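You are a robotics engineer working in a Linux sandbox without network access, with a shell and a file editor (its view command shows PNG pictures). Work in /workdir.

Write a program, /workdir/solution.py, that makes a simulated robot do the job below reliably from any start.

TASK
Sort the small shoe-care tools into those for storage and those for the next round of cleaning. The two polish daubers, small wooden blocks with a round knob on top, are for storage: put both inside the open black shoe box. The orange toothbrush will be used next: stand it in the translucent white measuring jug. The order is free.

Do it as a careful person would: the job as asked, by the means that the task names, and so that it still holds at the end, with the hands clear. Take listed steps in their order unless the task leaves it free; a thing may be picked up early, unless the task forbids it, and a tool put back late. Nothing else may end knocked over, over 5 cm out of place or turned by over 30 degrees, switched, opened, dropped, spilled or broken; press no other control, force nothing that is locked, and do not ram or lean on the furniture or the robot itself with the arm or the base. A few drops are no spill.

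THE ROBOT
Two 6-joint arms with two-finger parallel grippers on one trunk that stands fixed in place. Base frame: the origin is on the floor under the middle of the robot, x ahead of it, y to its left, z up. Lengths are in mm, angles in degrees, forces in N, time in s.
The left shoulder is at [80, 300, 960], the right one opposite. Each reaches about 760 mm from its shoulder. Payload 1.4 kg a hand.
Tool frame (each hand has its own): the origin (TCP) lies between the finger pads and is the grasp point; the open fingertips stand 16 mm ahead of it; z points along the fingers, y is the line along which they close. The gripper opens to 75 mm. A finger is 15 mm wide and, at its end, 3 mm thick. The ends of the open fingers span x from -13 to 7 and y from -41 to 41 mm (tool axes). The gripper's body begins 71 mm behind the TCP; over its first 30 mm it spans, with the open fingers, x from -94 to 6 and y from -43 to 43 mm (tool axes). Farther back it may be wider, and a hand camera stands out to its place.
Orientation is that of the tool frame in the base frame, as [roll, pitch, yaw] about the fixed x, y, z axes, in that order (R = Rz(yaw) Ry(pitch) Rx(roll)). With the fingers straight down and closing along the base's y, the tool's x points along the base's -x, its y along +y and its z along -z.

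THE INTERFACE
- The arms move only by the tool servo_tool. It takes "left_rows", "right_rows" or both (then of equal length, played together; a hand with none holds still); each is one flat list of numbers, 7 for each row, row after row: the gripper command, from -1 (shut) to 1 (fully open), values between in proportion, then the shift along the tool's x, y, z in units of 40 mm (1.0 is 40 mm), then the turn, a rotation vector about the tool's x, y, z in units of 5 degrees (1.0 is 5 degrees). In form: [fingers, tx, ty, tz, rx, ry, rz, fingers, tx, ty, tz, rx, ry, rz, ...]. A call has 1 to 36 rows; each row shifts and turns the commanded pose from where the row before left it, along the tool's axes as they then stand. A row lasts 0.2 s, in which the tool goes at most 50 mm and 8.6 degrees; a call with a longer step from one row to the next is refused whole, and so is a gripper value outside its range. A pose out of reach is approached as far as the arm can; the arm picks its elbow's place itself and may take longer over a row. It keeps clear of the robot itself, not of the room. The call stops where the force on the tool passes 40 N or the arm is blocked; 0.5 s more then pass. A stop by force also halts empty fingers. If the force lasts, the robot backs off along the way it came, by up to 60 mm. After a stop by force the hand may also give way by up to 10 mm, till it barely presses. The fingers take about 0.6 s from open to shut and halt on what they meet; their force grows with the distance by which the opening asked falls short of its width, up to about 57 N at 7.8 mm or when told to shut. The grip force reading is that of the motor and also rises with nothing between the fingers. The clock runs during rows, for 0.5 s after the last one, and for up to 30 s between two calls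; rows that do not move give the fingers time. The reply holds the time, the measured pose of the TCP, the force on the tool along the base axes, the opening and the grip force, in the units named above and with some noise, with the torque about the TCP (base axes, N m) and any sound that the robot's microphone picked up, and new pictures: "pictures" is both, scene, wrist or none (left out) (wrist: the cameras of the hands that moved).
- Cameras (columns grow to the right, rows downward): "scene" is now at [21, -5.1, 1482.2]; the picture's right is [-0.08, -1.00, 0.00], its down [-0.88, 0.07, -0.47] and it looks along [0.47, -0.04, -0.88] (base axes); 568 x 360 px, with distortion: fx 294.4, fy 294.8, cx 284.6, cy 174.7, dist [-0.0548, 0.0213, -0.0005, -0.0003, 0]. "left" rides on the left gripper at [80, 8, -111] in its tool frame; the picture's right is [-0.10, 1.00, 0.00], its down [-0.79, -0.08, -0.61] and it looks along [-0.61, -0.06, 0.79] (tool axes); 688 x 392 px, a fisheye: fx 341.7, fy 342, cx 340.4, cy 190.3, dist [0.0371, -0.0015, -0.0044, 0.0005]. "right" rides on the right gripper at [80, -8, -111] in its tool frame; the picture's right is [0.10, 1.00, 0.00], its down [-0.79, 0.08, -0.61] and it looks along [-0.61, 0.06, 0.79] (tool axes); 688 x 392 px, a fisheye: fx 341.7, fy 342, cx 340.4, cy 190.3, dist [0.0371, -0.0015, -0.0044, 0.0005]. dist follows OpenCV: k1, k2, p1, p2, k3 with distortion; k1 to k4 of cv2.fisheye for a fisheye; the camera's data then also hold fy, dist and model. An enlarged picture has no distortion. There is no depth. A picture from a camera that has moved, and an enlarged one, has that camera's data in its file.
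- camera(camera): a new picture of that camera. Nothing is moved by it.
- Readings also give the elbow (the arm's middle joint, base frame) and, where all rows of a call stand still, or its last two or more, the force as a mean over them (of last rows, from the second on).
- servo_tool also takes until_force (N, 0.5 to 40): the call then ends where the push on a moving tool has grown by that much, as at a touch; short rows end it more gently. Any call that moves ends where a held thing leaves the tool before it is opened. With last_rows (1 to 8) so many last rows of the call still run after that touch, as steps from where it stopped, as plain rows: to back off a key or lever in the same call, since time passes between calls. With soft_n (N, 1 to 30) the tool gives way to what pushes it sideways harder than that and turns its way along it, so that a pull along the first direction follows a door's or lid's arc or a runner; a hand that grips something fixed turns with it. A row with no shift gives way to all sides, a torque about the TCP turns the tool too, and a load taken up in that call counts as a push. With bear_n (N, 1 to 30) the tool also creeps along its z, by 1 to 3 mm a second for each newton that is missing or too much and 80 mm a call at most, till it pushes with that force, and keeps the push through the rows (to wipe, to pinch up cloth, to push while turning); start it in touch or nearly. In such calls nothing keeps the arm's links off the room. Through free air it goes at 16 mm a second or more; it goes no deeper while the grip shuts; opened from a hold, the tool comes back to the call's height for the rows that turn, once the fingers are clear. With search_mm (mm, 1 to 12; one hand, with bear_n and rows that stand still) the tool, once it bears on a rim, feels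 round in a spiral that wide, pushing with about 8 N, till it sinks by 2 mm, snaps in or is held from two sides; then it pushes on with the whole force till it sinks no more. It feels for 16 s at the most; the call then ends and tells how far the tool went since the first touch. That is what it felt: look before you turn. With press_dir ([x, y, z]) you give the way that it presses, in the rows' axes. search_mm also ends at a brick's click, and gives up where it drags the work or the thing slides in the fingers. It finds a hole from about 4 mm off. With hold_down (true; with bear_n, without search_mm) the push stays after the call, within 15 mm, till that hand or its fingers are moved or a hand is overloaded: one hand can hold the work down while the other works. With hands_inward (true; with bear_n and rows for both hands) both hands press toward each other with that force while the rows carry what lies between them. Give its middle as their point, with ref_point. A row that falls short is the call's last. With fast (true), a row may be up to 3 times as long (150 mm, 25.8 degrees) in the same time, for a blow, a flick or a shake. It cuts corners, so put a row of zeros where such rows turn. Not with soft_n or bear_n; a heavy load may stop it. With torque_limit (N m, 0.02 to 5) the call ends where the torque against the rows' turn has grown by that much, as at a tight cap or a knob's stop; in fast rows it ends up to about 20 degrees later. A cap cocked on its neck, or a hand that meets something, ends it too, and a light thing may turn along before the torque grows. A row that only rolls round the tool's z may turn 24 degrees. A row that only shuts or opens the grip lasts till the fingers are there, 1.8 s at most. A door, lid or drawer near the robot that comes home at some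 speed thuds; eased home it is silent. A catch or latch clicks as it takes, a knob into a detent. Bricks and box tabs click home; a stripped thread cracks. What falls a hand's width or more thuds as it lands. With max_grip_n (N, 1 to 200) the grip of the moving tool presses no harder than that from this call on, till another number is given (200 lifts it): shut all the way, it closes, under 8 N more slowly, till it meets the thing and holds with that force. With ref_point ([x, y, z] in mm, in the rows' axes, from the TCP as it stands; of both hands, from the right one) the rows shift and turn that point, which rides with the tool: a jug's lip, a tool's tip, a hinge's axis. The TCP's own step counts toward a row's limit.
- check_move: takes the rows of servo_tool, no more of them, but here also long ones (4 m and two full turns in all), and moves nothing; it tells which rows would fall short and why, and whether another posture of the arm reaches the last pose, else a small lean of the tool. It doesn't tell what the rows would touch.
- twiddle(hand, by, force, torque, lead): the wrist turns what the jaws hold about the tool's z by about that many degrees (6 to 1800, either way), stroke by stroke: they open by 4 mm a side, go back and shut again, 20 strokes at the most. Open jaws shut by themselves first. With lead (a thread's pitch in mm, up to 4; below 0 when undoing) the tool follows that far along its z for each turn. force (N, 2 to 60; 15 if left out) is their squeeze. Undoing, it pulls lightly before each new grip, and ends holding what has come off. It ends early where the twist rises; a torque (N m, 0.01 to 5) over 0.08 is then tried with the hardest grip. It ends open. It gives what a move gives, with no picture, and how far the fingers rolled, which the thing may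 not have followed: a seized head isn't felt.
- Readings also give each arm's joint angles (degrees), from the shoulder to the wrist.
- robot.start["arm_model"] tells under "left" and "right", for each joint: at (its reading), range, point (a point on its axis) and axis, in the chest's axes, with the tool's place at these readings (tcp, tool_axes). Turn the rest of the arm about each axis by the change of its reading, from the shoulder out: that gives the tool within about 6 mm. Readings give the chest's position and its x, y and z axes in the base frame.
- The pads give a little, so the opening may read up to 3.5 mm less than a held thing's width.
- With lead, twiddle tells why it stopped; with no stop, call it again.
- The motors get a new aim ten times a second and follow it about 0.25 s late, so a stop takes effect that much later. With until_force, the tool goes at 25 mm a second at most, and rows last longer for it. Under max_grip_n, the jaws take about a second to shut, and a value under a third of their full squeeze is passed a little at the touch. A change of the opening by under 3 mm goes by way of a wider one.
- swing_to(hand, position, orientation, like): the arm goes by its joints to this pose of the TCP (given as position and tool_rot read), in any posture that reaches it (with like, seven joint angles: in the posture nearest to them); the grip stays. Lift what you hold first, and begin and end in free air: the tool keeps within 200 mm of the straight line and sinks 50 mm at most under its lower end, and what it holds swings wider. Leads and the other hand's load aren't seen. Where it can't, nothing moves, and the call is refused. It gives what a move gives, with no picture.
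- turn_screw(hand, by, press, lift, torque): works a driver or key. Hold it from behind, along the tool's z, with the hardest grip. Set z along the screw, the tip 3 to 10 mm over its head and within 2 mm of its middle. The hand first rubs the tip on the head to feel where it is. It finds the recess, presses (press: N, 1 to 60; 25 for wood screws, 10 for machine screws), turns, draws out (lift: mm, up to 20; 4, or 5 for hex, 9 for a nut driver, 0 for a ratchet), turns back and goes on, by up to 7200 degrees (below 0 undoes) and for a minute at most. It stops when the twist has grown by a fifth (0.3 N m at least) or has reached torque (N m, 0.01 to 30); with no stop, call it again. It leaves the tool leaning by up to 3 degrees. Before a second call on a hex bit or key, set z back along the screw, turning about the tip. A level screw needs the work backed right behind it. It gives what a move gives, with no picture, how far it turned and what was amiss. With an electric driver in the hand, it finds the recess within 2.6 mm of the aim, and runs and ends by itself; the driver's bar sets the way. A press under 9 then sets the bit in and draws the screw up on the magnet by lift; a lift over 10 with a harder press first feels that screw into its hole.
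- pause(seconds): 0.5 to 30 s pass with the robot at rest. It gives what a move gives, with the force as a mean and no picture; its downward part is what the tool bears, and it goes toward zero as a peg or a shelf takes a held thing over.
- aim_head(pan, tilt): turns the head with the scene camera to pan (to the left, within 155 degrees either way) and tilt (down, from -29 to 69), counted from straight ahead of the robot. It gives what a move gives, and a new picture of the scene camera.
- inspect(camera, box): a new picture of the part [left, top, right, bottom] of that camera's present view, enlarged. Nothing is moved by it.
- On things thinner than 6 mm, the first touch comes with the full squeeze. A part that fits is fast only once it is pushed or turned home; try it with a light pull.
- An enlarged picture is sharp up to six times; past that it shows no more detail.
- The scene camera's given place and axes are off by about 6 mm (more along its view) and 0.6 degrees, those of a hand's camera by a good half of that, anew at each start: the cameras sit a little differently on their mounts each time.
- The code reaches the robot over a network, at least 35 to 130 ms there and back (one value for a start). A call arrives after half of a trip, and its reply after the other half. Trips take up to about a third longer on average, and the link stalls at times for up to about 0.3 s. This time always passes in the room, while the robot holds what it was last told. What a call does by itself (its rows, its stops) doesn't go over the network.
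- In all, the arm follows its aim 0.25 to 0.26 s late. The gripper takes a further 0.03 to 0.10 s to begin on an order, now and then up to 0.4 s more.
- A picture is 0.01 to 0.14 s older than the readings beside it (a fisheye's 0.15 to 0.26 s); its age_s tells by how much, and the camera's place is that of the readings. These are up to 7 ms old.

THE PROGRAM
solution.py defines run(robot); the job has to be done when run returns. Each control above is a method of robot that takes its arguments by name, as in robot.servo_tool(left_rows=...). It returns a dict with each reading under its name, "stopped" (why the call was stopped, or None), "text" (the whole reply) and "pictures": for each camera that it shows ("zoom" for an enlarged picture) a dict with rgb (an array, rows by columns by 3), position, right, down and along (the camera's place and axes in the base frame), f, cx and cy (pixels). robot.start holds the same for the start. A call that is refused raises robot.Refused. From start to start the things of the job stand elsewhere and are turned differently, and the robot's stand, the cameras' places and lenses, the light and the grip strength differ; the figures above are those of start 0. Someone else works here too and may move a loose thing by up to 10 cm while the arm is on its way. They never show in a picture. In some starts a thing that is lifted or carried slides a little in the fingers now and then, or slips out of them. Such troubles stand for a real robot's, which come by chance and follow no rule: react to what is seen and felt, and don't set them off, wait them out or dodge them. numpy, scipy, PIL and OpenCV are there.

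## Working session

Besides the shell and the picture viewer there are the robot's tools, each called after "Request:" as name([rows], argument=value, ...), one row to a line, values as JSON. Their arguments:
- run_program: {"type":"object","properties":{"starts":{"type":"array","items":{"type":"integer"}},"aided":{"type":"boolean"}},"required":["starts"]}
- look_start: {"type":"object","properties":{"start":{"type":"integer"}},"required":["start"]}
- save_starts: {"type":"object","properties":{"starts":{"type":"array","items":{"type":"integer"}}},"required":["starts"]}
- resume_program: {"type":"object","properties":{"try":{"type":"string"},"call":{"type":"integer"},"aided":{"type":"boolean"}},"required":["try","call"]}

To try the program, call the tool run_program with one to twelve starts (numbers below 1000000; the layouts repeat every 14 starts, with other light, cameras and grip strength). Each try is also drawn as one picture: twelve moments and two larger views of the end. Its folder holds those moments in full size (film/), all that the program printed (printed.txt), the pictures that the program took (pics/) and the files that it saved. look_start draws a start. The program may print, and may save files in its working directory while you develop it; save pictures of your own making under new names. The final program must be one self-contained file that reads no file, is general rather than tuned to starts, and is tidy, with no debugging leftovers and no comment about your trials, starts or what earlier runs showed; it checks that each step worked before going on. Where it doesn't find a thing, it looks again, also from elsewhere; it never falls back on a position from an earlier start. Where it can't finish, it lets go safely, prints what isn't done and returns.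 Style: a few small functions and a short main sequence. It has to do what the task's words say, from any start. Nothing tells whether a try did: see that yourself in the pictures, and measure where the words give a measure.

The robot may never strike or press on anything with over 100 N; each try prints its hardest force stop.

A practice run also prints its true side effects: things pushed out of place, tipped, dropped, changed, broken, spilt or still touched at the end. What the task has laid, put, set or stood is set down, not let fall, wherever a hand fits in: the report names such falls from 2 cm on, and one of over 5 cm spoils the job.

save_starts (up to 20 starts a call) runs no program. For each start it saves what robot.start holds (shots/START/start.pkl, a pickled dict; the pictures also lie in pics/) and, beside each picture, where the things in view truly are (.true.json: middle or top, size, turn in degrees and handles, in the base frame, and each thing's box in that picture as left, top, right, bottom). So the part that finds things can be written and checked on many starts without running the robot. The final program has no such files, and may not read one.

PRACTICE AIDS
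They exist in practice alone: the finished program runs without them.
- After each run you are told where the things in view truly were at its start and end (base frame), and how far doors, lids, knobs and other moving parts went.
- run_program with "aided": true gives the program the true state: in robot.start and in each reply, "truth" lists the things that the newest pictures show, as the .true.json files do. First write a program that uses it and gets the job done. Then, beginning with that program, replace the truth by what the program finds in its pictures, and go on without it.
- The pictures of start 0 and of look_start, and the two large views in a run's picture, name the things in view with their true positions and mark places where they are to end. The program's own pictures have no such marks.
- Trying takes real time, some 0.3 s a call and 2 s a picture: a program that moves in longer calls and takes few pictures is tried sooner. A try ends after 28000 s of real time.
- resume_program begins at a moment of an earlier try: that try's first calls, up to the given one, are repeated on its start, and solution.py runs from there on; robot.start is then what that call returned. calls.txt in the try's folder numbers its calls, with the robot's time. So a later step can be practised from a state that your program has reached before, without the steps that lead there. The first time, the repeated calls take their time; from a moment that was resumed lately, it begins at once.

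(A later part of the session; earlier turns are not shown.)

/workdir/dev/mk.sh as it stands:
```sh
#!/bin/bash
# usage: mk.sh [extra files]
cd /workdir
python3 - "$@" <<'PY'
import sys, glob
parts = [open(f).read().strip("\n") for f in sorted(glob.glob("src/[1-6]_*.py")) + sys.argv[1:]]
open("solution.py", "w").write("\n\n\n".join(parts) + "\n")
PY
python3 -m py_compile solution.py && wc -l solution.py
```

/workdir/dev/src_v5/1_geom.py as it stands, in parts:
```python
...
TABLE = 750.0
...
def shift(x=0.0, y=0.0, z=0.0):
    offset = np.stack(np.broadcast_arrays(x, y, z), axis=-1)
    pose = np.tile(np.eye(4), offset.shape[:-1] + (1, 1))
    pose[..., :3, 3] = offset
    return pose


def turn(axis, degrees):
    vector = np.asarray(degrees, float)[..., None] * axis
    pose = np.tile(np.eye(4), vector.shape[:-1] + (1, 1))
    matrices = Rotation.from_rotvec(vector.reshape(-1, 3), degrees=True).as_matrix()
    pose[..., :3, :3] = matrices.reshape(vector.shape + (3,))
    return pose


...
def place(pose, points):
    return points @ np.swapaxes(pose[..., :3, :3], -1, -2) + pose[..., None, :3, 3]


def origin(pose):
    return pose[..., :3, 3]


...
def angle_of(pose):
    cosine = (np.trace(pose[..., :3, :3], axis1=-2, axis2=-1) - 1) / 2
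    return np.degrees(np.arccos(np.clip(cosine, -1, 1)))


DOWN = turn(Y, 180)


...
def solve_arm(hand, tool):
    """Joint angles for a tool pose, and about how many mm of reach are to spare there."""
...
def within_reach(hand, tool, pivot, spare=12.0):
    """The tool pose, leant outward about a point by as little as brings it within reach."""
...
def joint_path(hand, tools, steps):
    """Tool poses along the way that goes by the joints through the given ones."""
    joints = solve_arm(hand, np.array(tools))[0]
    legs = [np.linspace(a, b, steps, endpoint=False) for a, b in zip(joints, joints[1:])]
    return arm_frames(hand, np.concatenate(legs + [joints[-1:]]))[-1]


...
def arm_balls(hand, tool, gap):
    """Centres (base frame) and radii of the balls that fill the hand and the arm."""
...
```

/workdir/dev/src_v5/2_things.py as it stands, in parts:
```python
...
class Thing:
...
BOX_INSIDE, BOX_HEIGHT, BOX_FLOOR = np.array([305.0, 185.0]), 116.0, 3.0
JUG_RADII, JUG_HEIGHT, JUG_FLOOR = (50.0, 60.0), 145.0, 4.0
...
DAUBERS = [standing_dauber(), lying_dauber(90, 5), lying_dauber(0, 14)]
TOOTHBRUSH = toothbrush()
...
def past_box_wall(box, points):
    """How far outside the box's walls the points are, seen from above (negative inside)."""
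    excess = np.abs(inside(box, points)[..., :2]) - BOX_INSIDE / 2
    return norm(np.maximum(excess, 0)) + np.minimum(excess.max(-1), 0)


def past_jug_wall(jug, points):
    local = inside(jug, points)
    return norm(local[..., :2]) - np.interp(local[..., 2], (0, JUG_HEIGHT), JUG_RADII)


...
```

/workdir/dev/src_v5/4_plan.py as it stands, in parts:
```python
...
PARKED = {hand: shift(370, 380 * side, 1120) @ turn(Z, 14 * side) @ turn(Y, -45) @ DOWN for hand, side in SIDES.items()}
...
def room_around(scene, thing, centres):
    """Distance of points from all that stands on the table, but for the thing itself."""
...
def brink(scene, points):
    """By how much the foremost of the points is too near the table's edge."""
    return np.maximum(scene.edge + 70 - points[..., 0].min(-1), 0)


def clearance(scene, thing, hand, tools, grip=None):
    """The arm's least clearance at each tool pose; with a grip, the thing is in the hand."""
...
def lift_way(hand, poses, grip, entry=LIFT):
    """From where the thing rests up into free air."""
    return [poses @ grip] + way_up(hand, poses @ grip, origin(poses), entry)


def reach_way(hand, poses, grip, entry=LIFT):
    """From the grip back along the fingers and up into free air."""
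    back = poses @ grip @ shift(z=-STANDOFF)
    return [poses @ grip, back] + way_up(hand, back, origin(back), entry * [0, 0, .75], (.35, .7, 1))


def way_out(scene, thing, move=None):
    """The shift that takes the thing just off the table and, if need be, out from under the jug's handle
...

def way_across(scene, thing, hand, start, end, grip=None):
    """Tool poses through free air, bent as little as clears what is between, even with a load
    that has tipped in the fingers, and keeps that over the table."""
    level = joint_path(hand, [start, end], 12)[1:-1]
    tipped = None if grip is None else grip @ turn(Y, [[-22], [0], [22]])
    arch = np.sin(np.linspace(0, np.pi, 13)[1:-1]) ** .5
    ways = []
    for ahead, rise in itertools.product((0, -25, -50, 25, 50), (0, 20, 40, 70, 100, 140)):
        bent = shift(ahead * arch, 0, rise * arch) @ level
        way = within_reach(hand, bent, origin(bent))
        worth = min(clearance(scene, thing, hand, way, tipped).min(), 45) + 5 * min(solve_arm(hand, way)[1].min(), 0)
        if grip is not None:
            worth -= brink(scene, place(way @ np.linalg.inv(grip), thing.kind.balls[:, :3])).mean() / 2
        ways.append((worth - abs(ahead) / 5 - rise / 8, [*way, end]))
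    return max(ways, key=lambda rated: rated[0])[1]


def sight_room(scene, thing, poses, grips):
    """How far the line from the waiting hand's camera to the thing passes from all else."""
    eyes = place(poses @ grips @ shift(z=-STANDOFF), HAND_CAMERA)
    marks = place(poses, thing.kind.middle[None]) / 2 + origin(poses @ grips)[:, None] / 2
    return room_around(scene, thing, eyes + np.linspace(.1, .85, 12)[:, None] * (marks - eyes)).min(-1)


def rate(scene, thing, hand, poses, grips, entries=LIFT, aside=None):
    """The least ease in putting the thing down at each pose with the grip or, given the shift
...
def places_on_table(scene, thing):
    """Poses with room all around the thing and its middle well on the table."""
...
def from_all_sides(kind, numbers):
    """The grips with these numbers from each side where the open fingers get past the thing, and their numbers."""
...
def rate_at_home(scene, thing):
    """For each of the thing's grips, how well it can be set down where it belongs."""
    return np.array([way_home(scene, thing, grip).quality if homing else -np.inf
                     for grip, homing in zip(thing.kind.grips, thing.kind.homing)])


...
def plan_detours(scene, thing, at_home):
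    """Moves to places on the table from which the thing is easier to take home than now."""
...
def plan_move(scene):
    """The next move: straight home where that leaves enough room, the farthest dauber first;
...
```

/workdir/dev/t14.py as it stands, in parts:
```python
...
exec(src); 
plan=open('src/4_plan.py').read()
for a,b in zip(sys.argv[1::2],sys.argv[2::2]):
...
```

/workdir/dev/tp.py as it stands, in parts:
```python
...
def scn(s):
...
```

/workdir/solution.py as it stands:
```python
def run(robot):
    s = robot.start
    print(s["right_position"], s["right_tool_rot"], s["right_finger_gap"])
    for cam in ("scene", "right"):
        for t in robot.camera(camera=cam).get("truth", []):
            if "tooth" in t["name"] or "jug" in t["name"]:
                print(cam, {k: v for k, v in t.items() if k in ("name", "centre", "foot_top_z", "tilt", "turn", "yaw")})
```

```bash
cd /workdir; dev/mk.sh; sed -n 1,40p dev/tp.py; cat > dev/t28.py <<'E'
src=open('dev/tp.py').read().split("def sim")[0]; exec(src)
def pose(p,r):
    P=shift(*p); P[:3,:3]=Rotation.from_euler('xyz',r,degrees=True).as_matrix(); return P
sc=scn(10); th=[t for t in sc.loose if t.kind is TOOTHBRUSH][0]
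a=pose([539.6,19.4,907.6],[-168.6,43.5,-173.7]); b=pose([506.7,-259.6,920],[-168.8,43.4,-72.4])
held=shift(617,13,889)@turn(Z,-2)@shift(-95,0,-4)
grip=np.linalg.inv(held)@a
print('grip',np.round(origin(grip@shift(z=9))))
w=np.array([a]+way_across(sc,th,'right',a,b,grip))
d=joint_path('right',list(w),3)
def lr(w,g):
    load=place(w@np.linalg.inv(g),th.kind.balls[:,:3]); return (room_around(sc,th,load)-th.kind.balls[:,3]).min(-1)
np.set_printoptions(linewidth=200,suppress=True)
print('tcp',np.round(origin(w)).astype(int).tolist())
print('head',np.round(place(w@np.linalg.inv(grip),np.array([[182,0,5.]]))[:,0]).astype(int).tolist())
print('load',np.round(lr(d,grip)))
print('arm',np.round(clearance(sc,th,'right',d)))
print('spare',np.round(solve_arm('right',w)[1]))
E
python3 dev/t28.py
```

```text
1203 solution.py
import sys,json,time,os
os.environ['OMP_NUM_THREADS']='1';os.environ['OPENBLAS_NUM_THREADS']='1'
exec(''.join(open(f'src/{n}').read() for n in ('1_geom.py','2_things.py','4_plan.py'))+open('dev/stub.py').read())
def scn(s):
    sc=from_truth(json.load(open(f'shots/{s%14}/pics/000_scene.true.json'))['things'])
    if s>=14:
        rng=np.random.default_rng(s)
        for _ in range(200):
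            th=sc.loose[rng.integers(3)]; a=rng.uniform(0,6.3); d=rng.uniform(30,100)
            m=shift(th.kind.balls[:,0].mean())
            P=shift(d*np.cos(a),d*np.sin(a))@th.pose@m@turn(Z,rng.uniform(-30,30))@np.linalg.inv(m)
            b=place(P,th.kind.balls[:,:3])
            if (room_around(sc,th,b)-th.kind.balls[:,3]).min()>15 and origin(P@m)[0]>sc.edge+15 and past_box_wall(sc.box,origin(P@m))>0 and b[:,0].mean()<720: th.pose=P; break
    return sc
def sim(s):
    sc=scn(s)
    for k in range(9):
        if not sc.loose: break
        t0=time.time(); m=plan_move(sc)
        if not m: print(s,'NONE',[(t.kind.name,origin(t.pose)) for t in sc.loose],flush=True); break
        th=m.thing
        a=lift_way(m.hand,th.pose,m.grip,LIFT)[-1]; b=lift_way(m.hand,m.goal,m.grip,m.entry)[-1]
        w=np.array(way_across(sc,th,m.hand,a,b,m.grip)); p=joint_path(m.hand,[a,*w],4)
        print(s,f't{time.time()-t0:.1f}',dmove(m),f'| room {clearance(sc,th,m.hand,p,m.grip).min():.0f} sp {solve_arm(m.hand,p)[1].min():.0f} top {p[:,2,3].max()-max(a[2,3],b[2,3]):.0f} xmin {p[:,0,3].min():.0f}',flush=True)
        sc.loose.remove(th)
        (sc.in_box if m.home else sc.loose).append(Thing(th.kind,m.goal))
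if __name__=='__main__':
    for s in map(int,sys.argv[1:]): sim(s)
grip [24.  3. 16.]
tcp [[540, 19, 908], [541, -16, 900], [541, -50, 895], [540, -82, 892], [538, -113, 889], [534, -140, 888], [530, -165, 888], [526, -188, 888], [521, -207, 890], [516, -223, 894], [512, -237, 900], [509, -249, 908], [507, -260, 920]]
head [[704, 10, 890], [702, -5, 862], [693, -18, 836], [677, -31, 815], [657, -42, 799], [632, -51, 789], [606, -58, 787], [579, -64, 792], [554, -69, 804], [531, -74, 822], [511, -80, 845], [495, -88, 872], [483, -97, 902]]
load [ 23.  15.   7.  -1.  -9.  -8.  -7. -10. -10. -10.  -8.  -7.  -6.  -6.  -8.  -1.  -6.  -7.  -3. -10.  -5.  -8.  -6.   2.   9.  16.  24.  30.  37.  43.  48.  53.  58.  63.  67.  70.  74.]
arm [ 44.  35.  27.  19.  13.   9.   6.   4.   5.   6.   7.  10.  14.  19.  24.  27.  31.  36.  39.  43.  47.  52.  58.  63.  69.  75.  81.  88.  94. 101. 108. 113. 117. 120. 123. 126. 130.]
spare [25. 26. 28. 30. 32. 33. 35. 37. 39. 40. 33. 25. 15.]
```

```bash
cd /workdir; cat dev/stub.py; cat > dev/t29.py <<'E'
# cache planned moves (with several near-best detours) for checking the ways across
src=open('dev/tp.py').read().split("def sim")[0]; exec(src)
import pickle
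KINDS=DAUBERS+[TOOTHBRUSH]
def pk(t): return (KINDS.index(t.kind),t.pose.copy())
out=[]
for s in range(int(sys.argv[1]),int(sys.argv[2]),int(sys.argv[3])):
    sc=scn(s)
    for k in range(7):
        if not sc.loose: break
        m=plan_move(sc)
        if not m: break
        th=m.thing; ms=[m]
        if not m.home:
            ms+=sorted(plan_detours(sc,th,rate_at_home(sc,th)),key=lambda m:-m.quality)[1:6]
            ms=[x for x in ms if x.quality>m.quality-4]
        for j,x in enumerate(ms):
            out.append(dict(s=s,k=k,j=j,loose=[pk(t) for t in sc.loose],in_box=[pk(t) for t in sc.in_box],i=sc.loose.index(th),hand=x.hand,grip=x.grip,goal=x.goal,entry=x.entry,home=bool(x.home),q=x.quality,aside=way_out(sc,th,x)))
        sc.loose.remove(th); (sc.in_box if m.home else sc.loose).append(Thing(th.kind,m.goal))
pickle.dump(out,open(f'dev/moves_{sys.argv[1]}.pkl','wb')); print(len(out))
E
(timeout 560 python3 dev/t29.py 0 84 2 & timeout 560 python3 dev/t29.py 1 84 2; wait)
```

```text
np.set_printoptions(precision=1,suppress=True,linewidth=190)
def from_truth(truth):
    sc=Scene([]); cl=[]; things=[]; edge=450
    for t in truth:
        n=t['name'];x,y=t['centre'][:2]
        if 'yaw' not in t:
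            if 'scrubber handle' in n: cl+=[(x,y,785,30),(x+40,y-20,780,40),(x+90,y-45,775,35)]; edge=x-761+448
            continue
        P=shift(x,y,TABLE)@turn(Z,t['yaw'])
        if 'dauber' in n:
            things.append(Thing(DAUBERS[0],P))
            if t.get('tilt',0)>30: print('TOPPLED',t)
        if n=='toothbrush': things.append(Thing(TOOTHBRUSH,P@shift(-95)))
        if n=='shoe box': sc.box=Thing(BOX,P)
        if n=='measuring jug': sc.jug=Thing(JUG,P@shift(-14))
        if n=='wooden shoe brush': cl+=[(*origin(P@shift(d,0,15)),27) for d in (-50,0,50)]
        if n=='toothbrush' and t['centre'][2]>790: things.pop(); 
    for t in things:
        (sc.in_box if past_box_wall(sc.box,origin(t.pose))<0 else sc.loose).append(t)
    G=np.stack(np.indices(MAP_SHAPE),-1)*MAP_CELL+MAP_CORNER
    sc.clutter=np.maximum(np.min([norm(G-c[:2])-c[3] for c in np.array(cl+[(0,0,0,0)])],0),0); sc.edge=edge
    return sc
def desc(hand,T):
    z=T[:3,2]
    return f"{hand} p{np.round(origin(T))} tilt {np.degrees(np.arccos(-z[2])):.0f} az {np.degrees(np.arctan2(z[1],z[0])):.0f} yz {np.degrees(np.arcsin(T[2,1])):.0f} sp {solve_arm(hand,T)[1]:.0f}"
def dmove(m):
    return f'{m.thing.kind.name} Q {m.quality:.0f} {"home" if m.home else "DETOUR"} '+desc(m.hand,m.thing.pose@m.grip)+' -> '+desc('',m.goal@m.grip,) if 0 else f'{m.thing.kind.name} Q {m.quality:.0f} {"home" if m.home else "DETOUR"} '+desc(m.hand,m.thing.pose@m.grip)+' -> '+desc(m.hand,m.goal@m.grip)[len(m.hand):]
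276
288
```

```bash
cd /workdir; cat > dev/t30.py <<'E'
# room along the chosen ways across, with box and jug taken as solid
src=open('dev/tp.py').read().split("def sim")[0]; exec(src)
import pickle
KINDS=DAUBERS+[TOOTHBRUSH]
def solid(sc,th,c):
    h=c[...,2]-TABLE
    def f(a,b): return np.hypot(np.maximum(a,0),np.maximum(b,0))+np.minimum(np.maximum(a,b),0)
    return np.minimum.reduce([h,f(past_box_wall(sc.box,c),h-BOX_HEIGHT),f(past_jug_wall(sc.jug,c),h-JUG_HEIGHT),room_around(sc,th,c)])
def cases():
    for d in pickle.load(open('dev/moves_0.pkl','rb'))+pickle.load(open('dev/moves_1.pkl','rb')):
        sc=scn(d['s']%14); sc.loose=[Thing(KINDS[k],p) for k,p in d['loose']]; sc.in_box=[Thing(KINDS[k],p) for k,p in d['in_box']]
        yield d,sc,sc.loose[d['i']]
def measure(sc,th,hand,a,b,grip):
    w=np.array([a]+way_across(sc,th,hand,a,b,*([grip] if grip is not None else []))); p=joint_path(hand,list(w),4)
    c,r=arm_balls(hand,p,th.kind.gaps[0]); arm=(solid(sc,th,c)-r).min(-1)
    ld=arm*0+99
    if grip is not None:
        L=place(p@np.linalg.inv(grip),th.kind.balls[:,:3]); ld=(solid(sc,th,L)-th.kind.balls[:,3]).min(-1)
    return ld.min(),min(ld[0],ld[-1]),arm.min(),min(arm[0],arm[-1]),solve_arm(hand,p)[1].min(),p[:,2,3].max()-max(a[2,3],b[2,3]),(brink(sc,L).mean() if grip is not None else 0)
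if __name__=='__main__':
    R={}; t0=time.time()
    for d,sc,th in cases():
        h,g=d['hand'],d['grip']; tag=th.kind.name[0]+('' if d['home'] else '*')
        a=shift(z=-22)@lift_way(h,d['aside']@th.pose,g)[-1]; b=lift_way(h,d['goal'],g,d['entry'])[-1]
        R.setdefault(tag,[]).append((d['s'],d['k'],d['j'])+measure(sc,th,h,a,b,g))
        if d['j']==0:
            R.setdefault('come',[]).append((d['s'],d['k'],0)+measure(sc,th,h,PARKED[h],reach_way(h,th.pose,g)[-1],None))
            R.setdefault('go',[]).append((d['s'],d['k'],0)+measure(sc,th,h,shift(z=-22)@b,PARKED[h],None))
    print('time',round(time.time()-t0))
    for tag,r in R.items():
        r=np.array(r); print(tag,len(r),'load<0',(r[:,3]<0).sum(),'<10',(r[:,3]<10).sum(),'<20',(r[:,3]<20).sum(),'<20 and 4 below ends',((r[:,3]<20)&(r[:,3]<r[:,4]-4)).sum(),'| arm<0',(r[:,5]<0).sum(),'<10',(r[:,5]<10).sum(),'| spare<0',(r[:,7]<0).sum(),'min',r[:,7].min().round(),'top',r[:,8].mean().round(),'brink',r[:,9].mean().round(1))
        bad=r[(r[:,3]<5)|(r[:,5]<5)]
        for x in bad[np.argsort(np.minimum(bad[:,3],bad[:,5]))][:6]: print('    ',np.round(x).astype(int).tolist())
E
python3 dev/t30.py
```

```text
time 35
d 168 load<0 4 <10 6 <20 10 <20 and 4 below ends 8 | arm<0 0 <10 0 | spare<0 0 min 12.0 top 13.0 brink 0.9
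     [10, 3, 0, -1, 29, 18, 18, 28, 0, 0]
     [38, 3, 0, -1, 29, 18, 18, 28, 0, 0]
     [66, 3, 0, -1, 29, 18, 18, 28, 0, 0]
     [80, 3, 0, -1, 29, 18, 18, 28, 0, 0]
come 309 load<0 0 <10 0 <20 0 <20 and 4 below ends 0 | arm<0 0 <10 0 | spare<0 0 min 13.0 top 0.0 brink 0.0
go 309 load<0 0 <10 0 <20 0 <20 and 4 below ends 0 | arm<0 0 <10 0 | spare<0 0 min 10.0 top 0.0 brink 0.0
t* 241 load<0 0 <10 0 <20 1 <20 and 4 below ends 0 | arm<0 0 <10 0 | spare<0 0 min 9.0 top 27.0 brink 10.2
t 84 load<0 0 <10 0 <20 0 <20 and 4 below ends 0 | arm<0 0 <10 0 | spare<0 0 min 4.0 top 17.0 brink 3.9
d* 71 load<0 0 <10 0 <20 0 <20 and 4 below ends 0 | arm<0 0 <10 0 | spare<0 0 min 17.0 top 1.0 brink 0.4
```

```bash
cd /workdir; python3 - <<'E'
p='src/1_geom.py'; s=open(p).read()
s=s.replace('''DOWN = turn(Y, 180)
''','''def straight_path(start, end, steps):
    """Poses along the straight line between two, turning evenly about one axis."""
    vector = Rotation.from_matrix(end[:3, :3] @ start[:3, :3].T).as_rotvec(degrees=True)
    poses = turn(vector, np.linspace(0, 1, steps + 1)) @ start
    poses[:, :3, 3] = np.linspace(origin(start), origin(end), steps + 1)
    return poses


DOWN = turn(Y, 180)
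''')
open(p,'w').write(s)
p='src/4_plan.py'; s=open(p).read()
a=s.index('def way_across'); b=s.index('def sight_room')
s=s[:a]+'''def carry_room(scene, thing, poses):
    """How far the thing stays from all else at each pose; negative by how deep it dips into the box or the jug."""
    centres = place(poses, thing.kind.balls[:, :3])
    height = centres[..., 2] - TABLE
    box = np.maximum(past_box_wall(scene.box, centres), height - BOX_HEIGHT)
    jug = np.maximum(past_jug_wall(scene.jug, centres), height - JUG_HEIGHT)
    return (np.minimum.reduce([height, box, jug, room_around(scene, thing, centres)]) - thing.kind.balls[:, 3]).min(-1)


def carry_cost(scene, thing, tools, grip):
    """Grows where the load comes near anything, also if it has tipped in the fingers, or leaves the table."""
    poses = tools @ np.linalg.inv(grip @ turn(Y, [[0], [-22], [22]]))
    shortfall = np.maximum(45 - carry_room(scene, thing, poses), 0)
    overhang = brink(scene, place(poses[0], thing.kind.balls[:, :3]))
    return (shortfall.max(-1) + shortfall.mean(-1)) @ [1, .3, .3] + overhang.mean() / 2


def way_across(scene, thing, hand, start, end, grip=None):
    """Tool poses through free air, by the joints or straight, bent as little as clears what is between.
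    With a grip, the thing is in the hand."""
    paths = {0: joint_path(hand, [start, end], 12), 2: straight_path(start, end, 12)}
    arch = np.sin(np.linspace(0, np.pi, 13)[1:-1]) ** .5
    ways = []
    for cost, ahead, rise in itertools.product(paths, (0, -25, -50, 25, 50), (0, 20, 40, 70, 100, 140)):
        bent = shift(ahead * arch, 0, rise * arch) @ paths[cost][1:-1]
        way = within_reach(hand, bent, origin(bent))
        worth = min(clearance(scene, thing, hand, way).min(), 45) + 12 * min(solve_arm(hand, way)[1].min(), 0)
        if grip is not None:
            worth -= carry_cost(scene, thing, way, grip)
        ways.append((worth - cost - abs(ahead) / 5 - rise / 8, [*way, end]))
    return max(ways, key=lambda rated: rated[0])[1]


'''+s[b:]
open(p,'w').write(s)
E
python3 dev/t28.py; python3 dev/t30.py
```

```text
grip [24.  3. 16.]
tcp [[540, 19, 908], [537, -4, 980], [534, -27, 1009], [531, -50, 1028], [529, -74, 1042], [526, -97, 1050], [523, -120, 1054], [520, -143, 1052], [518, -167, 1046], [515, -190, 1035], [512, -213, 1017], [509, -236, 990], [507, -260, 920]]
head [[704, 10, 890], [701, 11, 962], [694, 12, 991], [684, 12, 1011], [670, 10, 1024], [654, 7, 1033], [634, 1, 1036], [613, -7, 1035], [589, -18, 1028], [564, -33, 1017], [537, -50, 999], [510, -72, 972], [483, -97, 902]]
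load [ 23.  25.  40.  61.  69.  78.  87.  93.  99. 106. 110. 114. 119. 122. 124. 128. 128. 129. 131. 130. 129. 130. 127. 124. 123. 118. 115. 112. 106. 102.  99.  92.  87.  85.  72.  68.  74.]
arm [ 44.  48.  62.  80.  87.  95. 104. 109. 115. 122. 126. 130. 135. 138. 140. 144. 145. 147. 150. 150. 150. 152. 151. 151. 151. 150. 149. 149. 147. 145. 145. 142. 140. 140. 132. 129. 130.]
spare [25. 28. 39. 49. 56. 60. 62. 61. 58. 52. 40. 17. 15.]
time 89
d 168 load<0 0 <10 2 <20 2 <20 and 4 below ends 0 | arm<0 0 <10 0 | spare<0 0 min 12.0 top 39.0 brink 0.8
come 309 load<0 0 <10 0 <20 0 <20 and 4 below ends 0 | arm<0 0 <10 0 | spare<0 0 min 13.0 top 0.0 brink 0.0
go 309 load<0 0 <10 0 <20 0 <20 and 4 below ends 0 | arm<0 0 <10 0 | spare<0 0 min 10.0 top 0.0 brink 0.0
t* 241 load<0 0 <10 0 <20 1 <20 and 4 below ends 0 | arm<0 0 <10 0 | spare<0 0 min 5.0 top 40.0 brink 10.4
t 84 load<0 0 <10 0 <20 0 <20 and 4 below ends 0 | arm<0 0 <10 0 | spare<0 0 min 4.0 top 27.0 brink 4.4
d* 71 load<0 0 <10 0 <20 0 <20 and 4 below ends 0 | arm<0 0 <10 0 | spare<0 0 min 14.0 top 33.0 brink 0.4
```

```bash
cd /workdir; python3 - <<'E'
p='src/4_plan.py'; s=open(p).read()
a=s.index('def carry_cost'); b=s.index('def sight_room')
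s=s[:a]+'''def carry_cost(scene, thing, tools, grip):
    """Grows where the load comes near anything, also if it has tipped in the fingers, or leaves the table."""
    poses = tools @ np.linalg.inv(grip @ turn(Y, [[0], [-22], [22]]))
    shortfall = np.maximum(36 - carry_room(scene, thing, poses), 0)
    overhang = brink(scene, place(poses[0], thing.kind.balls[:, :3]))
    return (shortfall.max(-1) + shortfall.mean(-1) / 2) @ [.8, .3, .3] + overhang.mean() / 2


def way_across(scene, thing, hand, start, end, grip=None):
    """Tool poses through free air, bent as little as clears what is between. With a grip, the thing
    is in the hand, and the straight way is tried too, since it keeps a long load level."""
    paths = [joint_path(hand, [start, end], 12)] + ([] if grip is None else [straight_path(start, end, 12)])
    arch = np.sin(np.linspace(0, np.pi, 13)[1:-1]) ** .5
    ways = []
    for path, ahead, rise in itertools.product(paths, (0, -25, -50, 25, 50), (0, 20, 40, 70, 100, 140)):
        bent = shift(ahead * arch, 0, rise * arch) @ path[1:-1]
        way = within_reach(hand, bent, origin(bent))
        worth = min(clearance(scene, thing, hand, way).min(), 45) + 12 * min(solve_arm(hand, way)[1].min(), 0)
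        if grip is not None:
            worth -= carry_cost(scene, thing, way, grip)
        ways.append((worth - abs(ahead) / 5 - rise / 8, [*way, end]))
    return max(ways, key=lambda rated: rated[0])[1]


'''+s[b:]
open(p,'w').write(s)
E
cat > dev/t31.py <<'E'
# stress: random feasible toothbrush detours, old against new way_across
exec(open('dev/t30.py').read().split("if __name__=='__main__':\n    R=")[0])
new=way_across
o=open('dev/src_v5/4_plan.py').read(); exec(o[o.index('def way_across'):o.index('def sight_room')]); old=way_across
rng=np.random.default_rng(int(sys.argv[1])); R=[]; t0=time.time()
while time.time()-t0<330:
    s=int(rng.integers(14,3000)); sc=scn(s); th=[t for t in sc.loose if t.kind is TOOTHBRUSH][0]; th.aside=way_out(sc,th)
    P=places_on_table(sc,th); G,N=from_all_sides(TOOTHBRUSH,np.arange(len(TOOTHBRUSH.grips)))
    for h in SIDES:
        ok=np.flatnonzero(rate(sc,th,h,th.pose,G,aside=th.aside)-TOOTHBRUSH.costs[N]>4)
        for i in rng.permutation(ok)[:4]:
            Q=P[rng.permutation(len(P))[:150]]; good=np.flatnonzero(rate(sc,th,h,Q,G[i])>12)
            if not len(good): continue
            g=good[np.argmax(angle_of(np.linalg.inv(th.pose)@Q[good])*rng.uniform(.3,1,len(good)))]
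            a=shift(z=-22)@lift_way(h,th.aside@th.pose,G[i])[-1]; b=lift_way(h,Q[g],G[i])[-1]; row=[s]
            for way_across in (old,new): row+=list(measure(sc,th,h,a,b,G[i]))
            R.append(row)
R=np.array(R)
for n,k in (('old',1),('new',8)):
    r=R[:,k:k+7]; print(n,len(r),'load<0',(r[:,0]<0).sum(),'<10',(r[:,0]<10).sum(),'<20',(r[:,0]<20).sum(),'of these not at an end',((r[:,0]<20)&(r[:,0]<r[:,1]-4)).sum(),'arm<10',(r[:,2]<10).sum(),'spare min',r[:,4].min().round(),'top',r[:,5].mean().round(),'brink',r[:,6].mean().round(1))
for x in R[np.argsort(R[:,8])][:5]: print(np.round(x).astype(int).tolist())
E
python3 dev/t28.py | cut -c1-200; (python3 dev/t30.py > /tmp/a.txt & python3 dev/t31.py 1 > /tmp/b.txt; wait); cat /tmp/a.txt /tmp/b.txt
```

```text
grip [24.  3. 16.]
tcp [[540, 19, 908], [537, -4, 960], [534, -27, 980], [531, -50, 995], [529, -74, 1005], [526, -97, 1011], [523, -120, 1014], [520, -143, 1013], [518, -167, 1009], [515, -190, 1001], [512, -213, 989],
head [[704, 10, 890], [701, 11, 942], [694, 12, 963], [684, 12, 977], [670, 10, 987], [654, 7, 993], [634, 1, 996], [613, -7, 995], [589, -18, 991], [564, -33, 983], [537, -50, 971], [510, -72, 952], 
load [23. 22. 29. 42. 47. 53. 59. 63. 67. 72. 75. 79. 82. 84. 86. 88. 89. 89. 91. 90. 90. 90. 88. 86. 86. 82. 80. 79. 75. 73. 72. 69. 68. 70. 65. 67. 74.]
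arm [ 44.  45.  51.  62.  66.  71.  77.  80.  84.  89.  92.  95.  99. 101. 103. 106. 107. 109. 111. 112. 113. 115. 115. 116. 118. 118. 119. 121. 121. 123. 124. 125. 126. 128. 126. 127. 130.]
spare [25. 37. 53. 67. 78. 84. 87. 86. 81. 73. 57. 30. 15.]
time 77
d 168 load<0 0 <10 2 <20 2 <20 and 4 below ends 0 | arm<0 0 <10 0 | spare<0 0 min 12.0 top 20.0 brink 0.8
come 309 load<0 0 <10 0 <20 0 <20 and 4 below ends 0 | arm<0 0 <10 0 | spare<0 0 min 13.0 top 0.0 brink 0.0
go 309 load<0 0 <10 0 <20 0 <20 and 4 below ends 0 | arm<0 0 <10 0 | spare<0 0 min 10.0 top 0.0 brink 0.0
t* 241 load<0 0 <10 0 <20 1 <20 and 4 below ends 0 | arm<0 0 <10 0 | spare<0 0 min 7.0 top 25.0 brink 10.2
t 84 load<0 0 <10 0 <20 0 <20 and 4 below ends 0 | arm<0 0 <10 0 | spare<0 0 min 2.0 top 18.0 brink 3.9
d* 71 load<0 0 <10 0 <20 0 <20 and 4 below ends 0 | arm<0 0 <10 0 | spare<0 0 min 17.0 top 14.0 brink 0.3
old 2279 load<0 21 <10 113 <20 266 of these not at an end 36 arm<10 2 spare min 0.0 top 22.0 brink 26.6
new 2279 load<0 2 <10 96 <20 244 of these not at an end 3 arm<10 0 spare min 0.0 top 23.0 brink 24.3
[2718, -2, -2, 75, 75, 12, 25, 15, -2, -2, 75, 75, 13, 68, 3]
[2288, -1, 3, 73, 73, 4, 142, 5, -1, 3, 73, 73, 4, 142, 5]
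[537, 1, 1, 59, 59, 12, 139, 17, 1, 1, 59, 59, 12, 139, 17]
[1180, 1, 1, 66, 66, 13, 97, 33, 1, 1, 66, 66, 13, 97, 33]
[2118, 1, 1, 89, 89, 12, 140, 34, 1, 1, 89, 89, 15, 40, 35]
```

```bash
cd /workdir; awk 'length>120 {print FILENAME": "FNR}' src/*; dev/mk.sh; cp -r src dev/src_v6; cp solution.py dev/final_v6.py
```

```text
1227 solution.py
```

Request:
run_program(starts=[248,220,262,276])

```text
start 248: the program ran to its end; ended at 302 s after 166 calls; force stops 0; side effects: none; picture: runs/062_start248/film.png
truly, at the start (base frame, mm): black polish dauber middle [579.0, 125.0, 790.0], turned -84.0 degrees; shoe box middle [560.0, 340.0, 808.0], turned -90.0 degrees; brown polish dauber middle [701.0, 137.0, 790.0], turned -11.0 degrees; toothbrush middle [561.0, 41.0, 758.0], turned -1.0 degrees; measuring jug middle [640.0, -79.0, 822.0], turned 3.0 degrees; wooden shoe brush middle [765.0, -235.0, 767.0], turned -32.0 degrees; scrubber handle middle [761.0, -71.0, 803.0], turned to 14.9 degrees (shut 0.0, open 80.0); front box flap middle [730.0, 585.0, 954.0], turned to 0.1 degrees (shut -245.0, open 0.0)
truly, at the end (base frame, mm): black polish dauber middle [558.0, 383.0, 794.0], turned -55.0 degrees; shoe box middle [560.0, 340.0, 808.0], turned -90.0 degrees; brown polish dauber middle [608.0, 434.0, 794.0], turned 12.0 degrees; toothbrush middle [639.0, -72.0, 839.0], turned 22.0 degrees; measuring jug middle [640.0, -79.0, 822.0], turned 3.0 degrees; front box flap middle [730.0, 585.0, 954.0], turned to 0.1 degrees (shut -245.0, open 0.0)
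truly, parts that move: scrubber handle turns from 0 (shut) to 80 (open) degrees: 14.9 at the start, 14.9 to 14.9 on the way, 14.9 at the end; front box flap turns from -245 (shut) to 0 (open) degrees: 0.1 at the start, 0.1 to 0.1 on the way, 0.1 at the end; right box flap turns from -255 (shut) to 0 (open) degrees: 0.1 at the start, 0.1 to 0.1 on the way, 0.1 at the end
The toothbrush wasn't picked up.
Done: both daubers are in the box and the toothbrush stands in the jug.

start 220: the program ran to its end; ended at 257 s after 135 calls; force stops 0; side effects: none; picture: runs/062_start220/film.png
truly, at the start (base frame, mm): black polish dauber middle [579.0, 125.0, 790.0], turned -84.0 degrees; shoe box middle [560.0, 340.0, 808.0], turned -90.0 degrees; brown polish dauber middle [701.0, 137.0, 790.0], turned -11.0 degrees; toothbrush middle [561.0, 41.0, 758.0], turned -1.0 degrees; measuring jug middle [640.0, -79.0, 822.0], turned 3.0 degrees; wooden shoe brush middle [765.0, -235.0, 767.0], turned -32.0 degrees; scrubber handle middle [761.0, -71.0, 803.0], turned to 14.9 degrees (shut 0.0, open 80.0); front box flap middle [730.0, 585.0, 954.0], turned to 0.1 degrees (shut -245.0, open 0.0)
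truly, at the end (base frame, mm): black polish dauber middle [582.0, 386.0, 794.0], turned -62.0 degrees; shoe box middle [560.0, 340.0, 808.0], turned -90.0 degrees; brown polish dauber middle [556.0, 269.0, 794.0], turned -122.0 degrees; toothbrush middle [639.0, -68.0, 841.0], turned 51.0 degrees; measuring jug middle [640.0, -79.0, 822.0], turned 3.0 degrees; front box flap middle [730.0, 585.0, 954.0], turned to 0.1 degrees (shut -245.0, open 0.0)
truly, parts that move: scrubber handle turns from 0 (shut) to 80 (open) degrees: 14.9 at the start, 14.9 to 14.9 on the way, 14.9 at the end; front box flap turns from -245 (shut) to 0 (open) degrees: 0.1 at the start, 0.1 to 0.1 on the way, 0.1 at the end; right box flap turns from -255 (shut) to 0 (open) degrees: 0.1 at the start, 0.1 to 0.1 on the way, 0.1 at the end
Done: both daubers are in the box and the toothbrush stands in the jug.

start 262: the program ran to its end; ended at 392 s after 209 calls; force stops 0; side effects: none; picture: runs/062_start262/film.png
truly, at the start (base frame, mm): black polish dauber middle [579.0, 125.0, 790.0], turned -84.0 degrees; shoe box middle [560.0, 340.0, 808.0], turned -90.0 degrees; brown polish dauber middle [701.0, 137.0, 790.0], turned -11.0 degrees; toothbrush middle [561.0, 41.0, 758.0], turned -1.0 degrees; measuring jug middle [640.0, -79.0, 822.0], turned 3.0 degrees; wooden shoe brush middle [765.0, -235.0, 767.0], turned -32.0 degrees; scrubber handle middle [761.0, -71.0, 803.0], turned to 14.9 degrees (shut 0.0, open 80.0); front box flap middle [730.0, 585.0, 954.0], turned to 0.1 degrees (shut -245.0, open 0.0)
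truly, at the end (base frame, mm): black polish dauber middle [568.0, 387.0, 794.0], turned -59.0 degrees; shoe box middle [560.0, 340.0, 808.0], turned -90.0 degrees; brown polish dauber middle [565.0, 289.0, 794.0], turned -120.0 degrees; toothbrush middle [637.0, -67.0, 841.0], turned 54.0 degrees; measuring jug middle [640.0, -79.0, 822.0], turned 3.0 degrees; front box flap middle [730.0, 585.0, 954.0], turned to 0.1 degrees (shut -245.0, open 0.0)
truly, parts that move: scrubber handle turns from 0 (shut) to 80 (open) degrees: 14.9 at the start, 14.9 to 14.9 on the way, 14.9 at the end; front box flap turns from -245 (shut) to 0 (open) degrees: 0.1 at the start, 0.1 to 0.1 on the way, 0.1 at the end; right box flap turns from -255 (shut) to 0 (open) degrees: 0.1 at the start, 0.1 to 0.1 on the way, 0.1 at the end
The toothbrush wasn't picked up.
The dauber wasn't picked up.
Done: both daubers are in the box and the toothbrush stands in the jug.

start 276: the program ran to its end; ended at 294 s after 150 calls; force stops 0; side effects: none; picture: runs/062_start276/film.png
truly, at the start (base frame, mm): black polish dauber middle [579.0, 125.0, 790.0], turned -84.0 degrees; shoe box middle [560.0, 340.0, 808.0], turned -90.0 degrees; brown polish dauber middle [701.0, 137.0, 790.0], turned -11.0 degrees; toothbrush middle [561.0, 41.0, 758.0], turned -1.0 degrees; measuring jug middle [640.0, -79.0, 822.0], turned 3.0 degrees; wooden shoe brush middle [765.0, -235.0, 767.0], turned -32.0 degrees; scrubber handle middle [761.0, -71.0, 803.0], turned to 14.9 degrees (shut 0.0, open 80.0); front box flap middle [730.0, 585.0, 954.0], turned to 0.1 degrees (shut -245.0, open 0.0)
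truly, at the end (base frame, mm): black polish dauber middle [554.0, 274.0, 794.0], turned 150.0 degrees; shoe box middle [560.0, 340.0, 808.0], turned -90.0 degrees; brown polish dauber middle [605.0, 360.0, 794.0], turned 12.0 degrees; toothbrush middle [644.0, -85.0, 841.0], turned -10.0 degrees; measuring jug middle [640.0, -79.0, 822.0], turned 3.0 degrees; front box flap middle [730.0, 585.0, 954.0], turned to 0.1 degrees (shut -245.0, open 0.0)
truly, parts that move: scrubber handle turns from 0 (shut) to 80 (open) degrees: 14.9 at the start, 14.9 to 14.9 on the way, 14.9 at the end; front box flap turns from -245 (shut) to 0 (open) degrees: 0.1 at the start, 0.1 to 0.1 on the way, 0.1 at the end; right box flap turns from -255 (shut) to 0 (open) degrees: 0.1 at the start, 0.1 to 0.1 on the way, 0.1 at the end
The toothbrush wasn't picked up.
Done: both daubers are in the box and the toothbrush stands in the jug.
```

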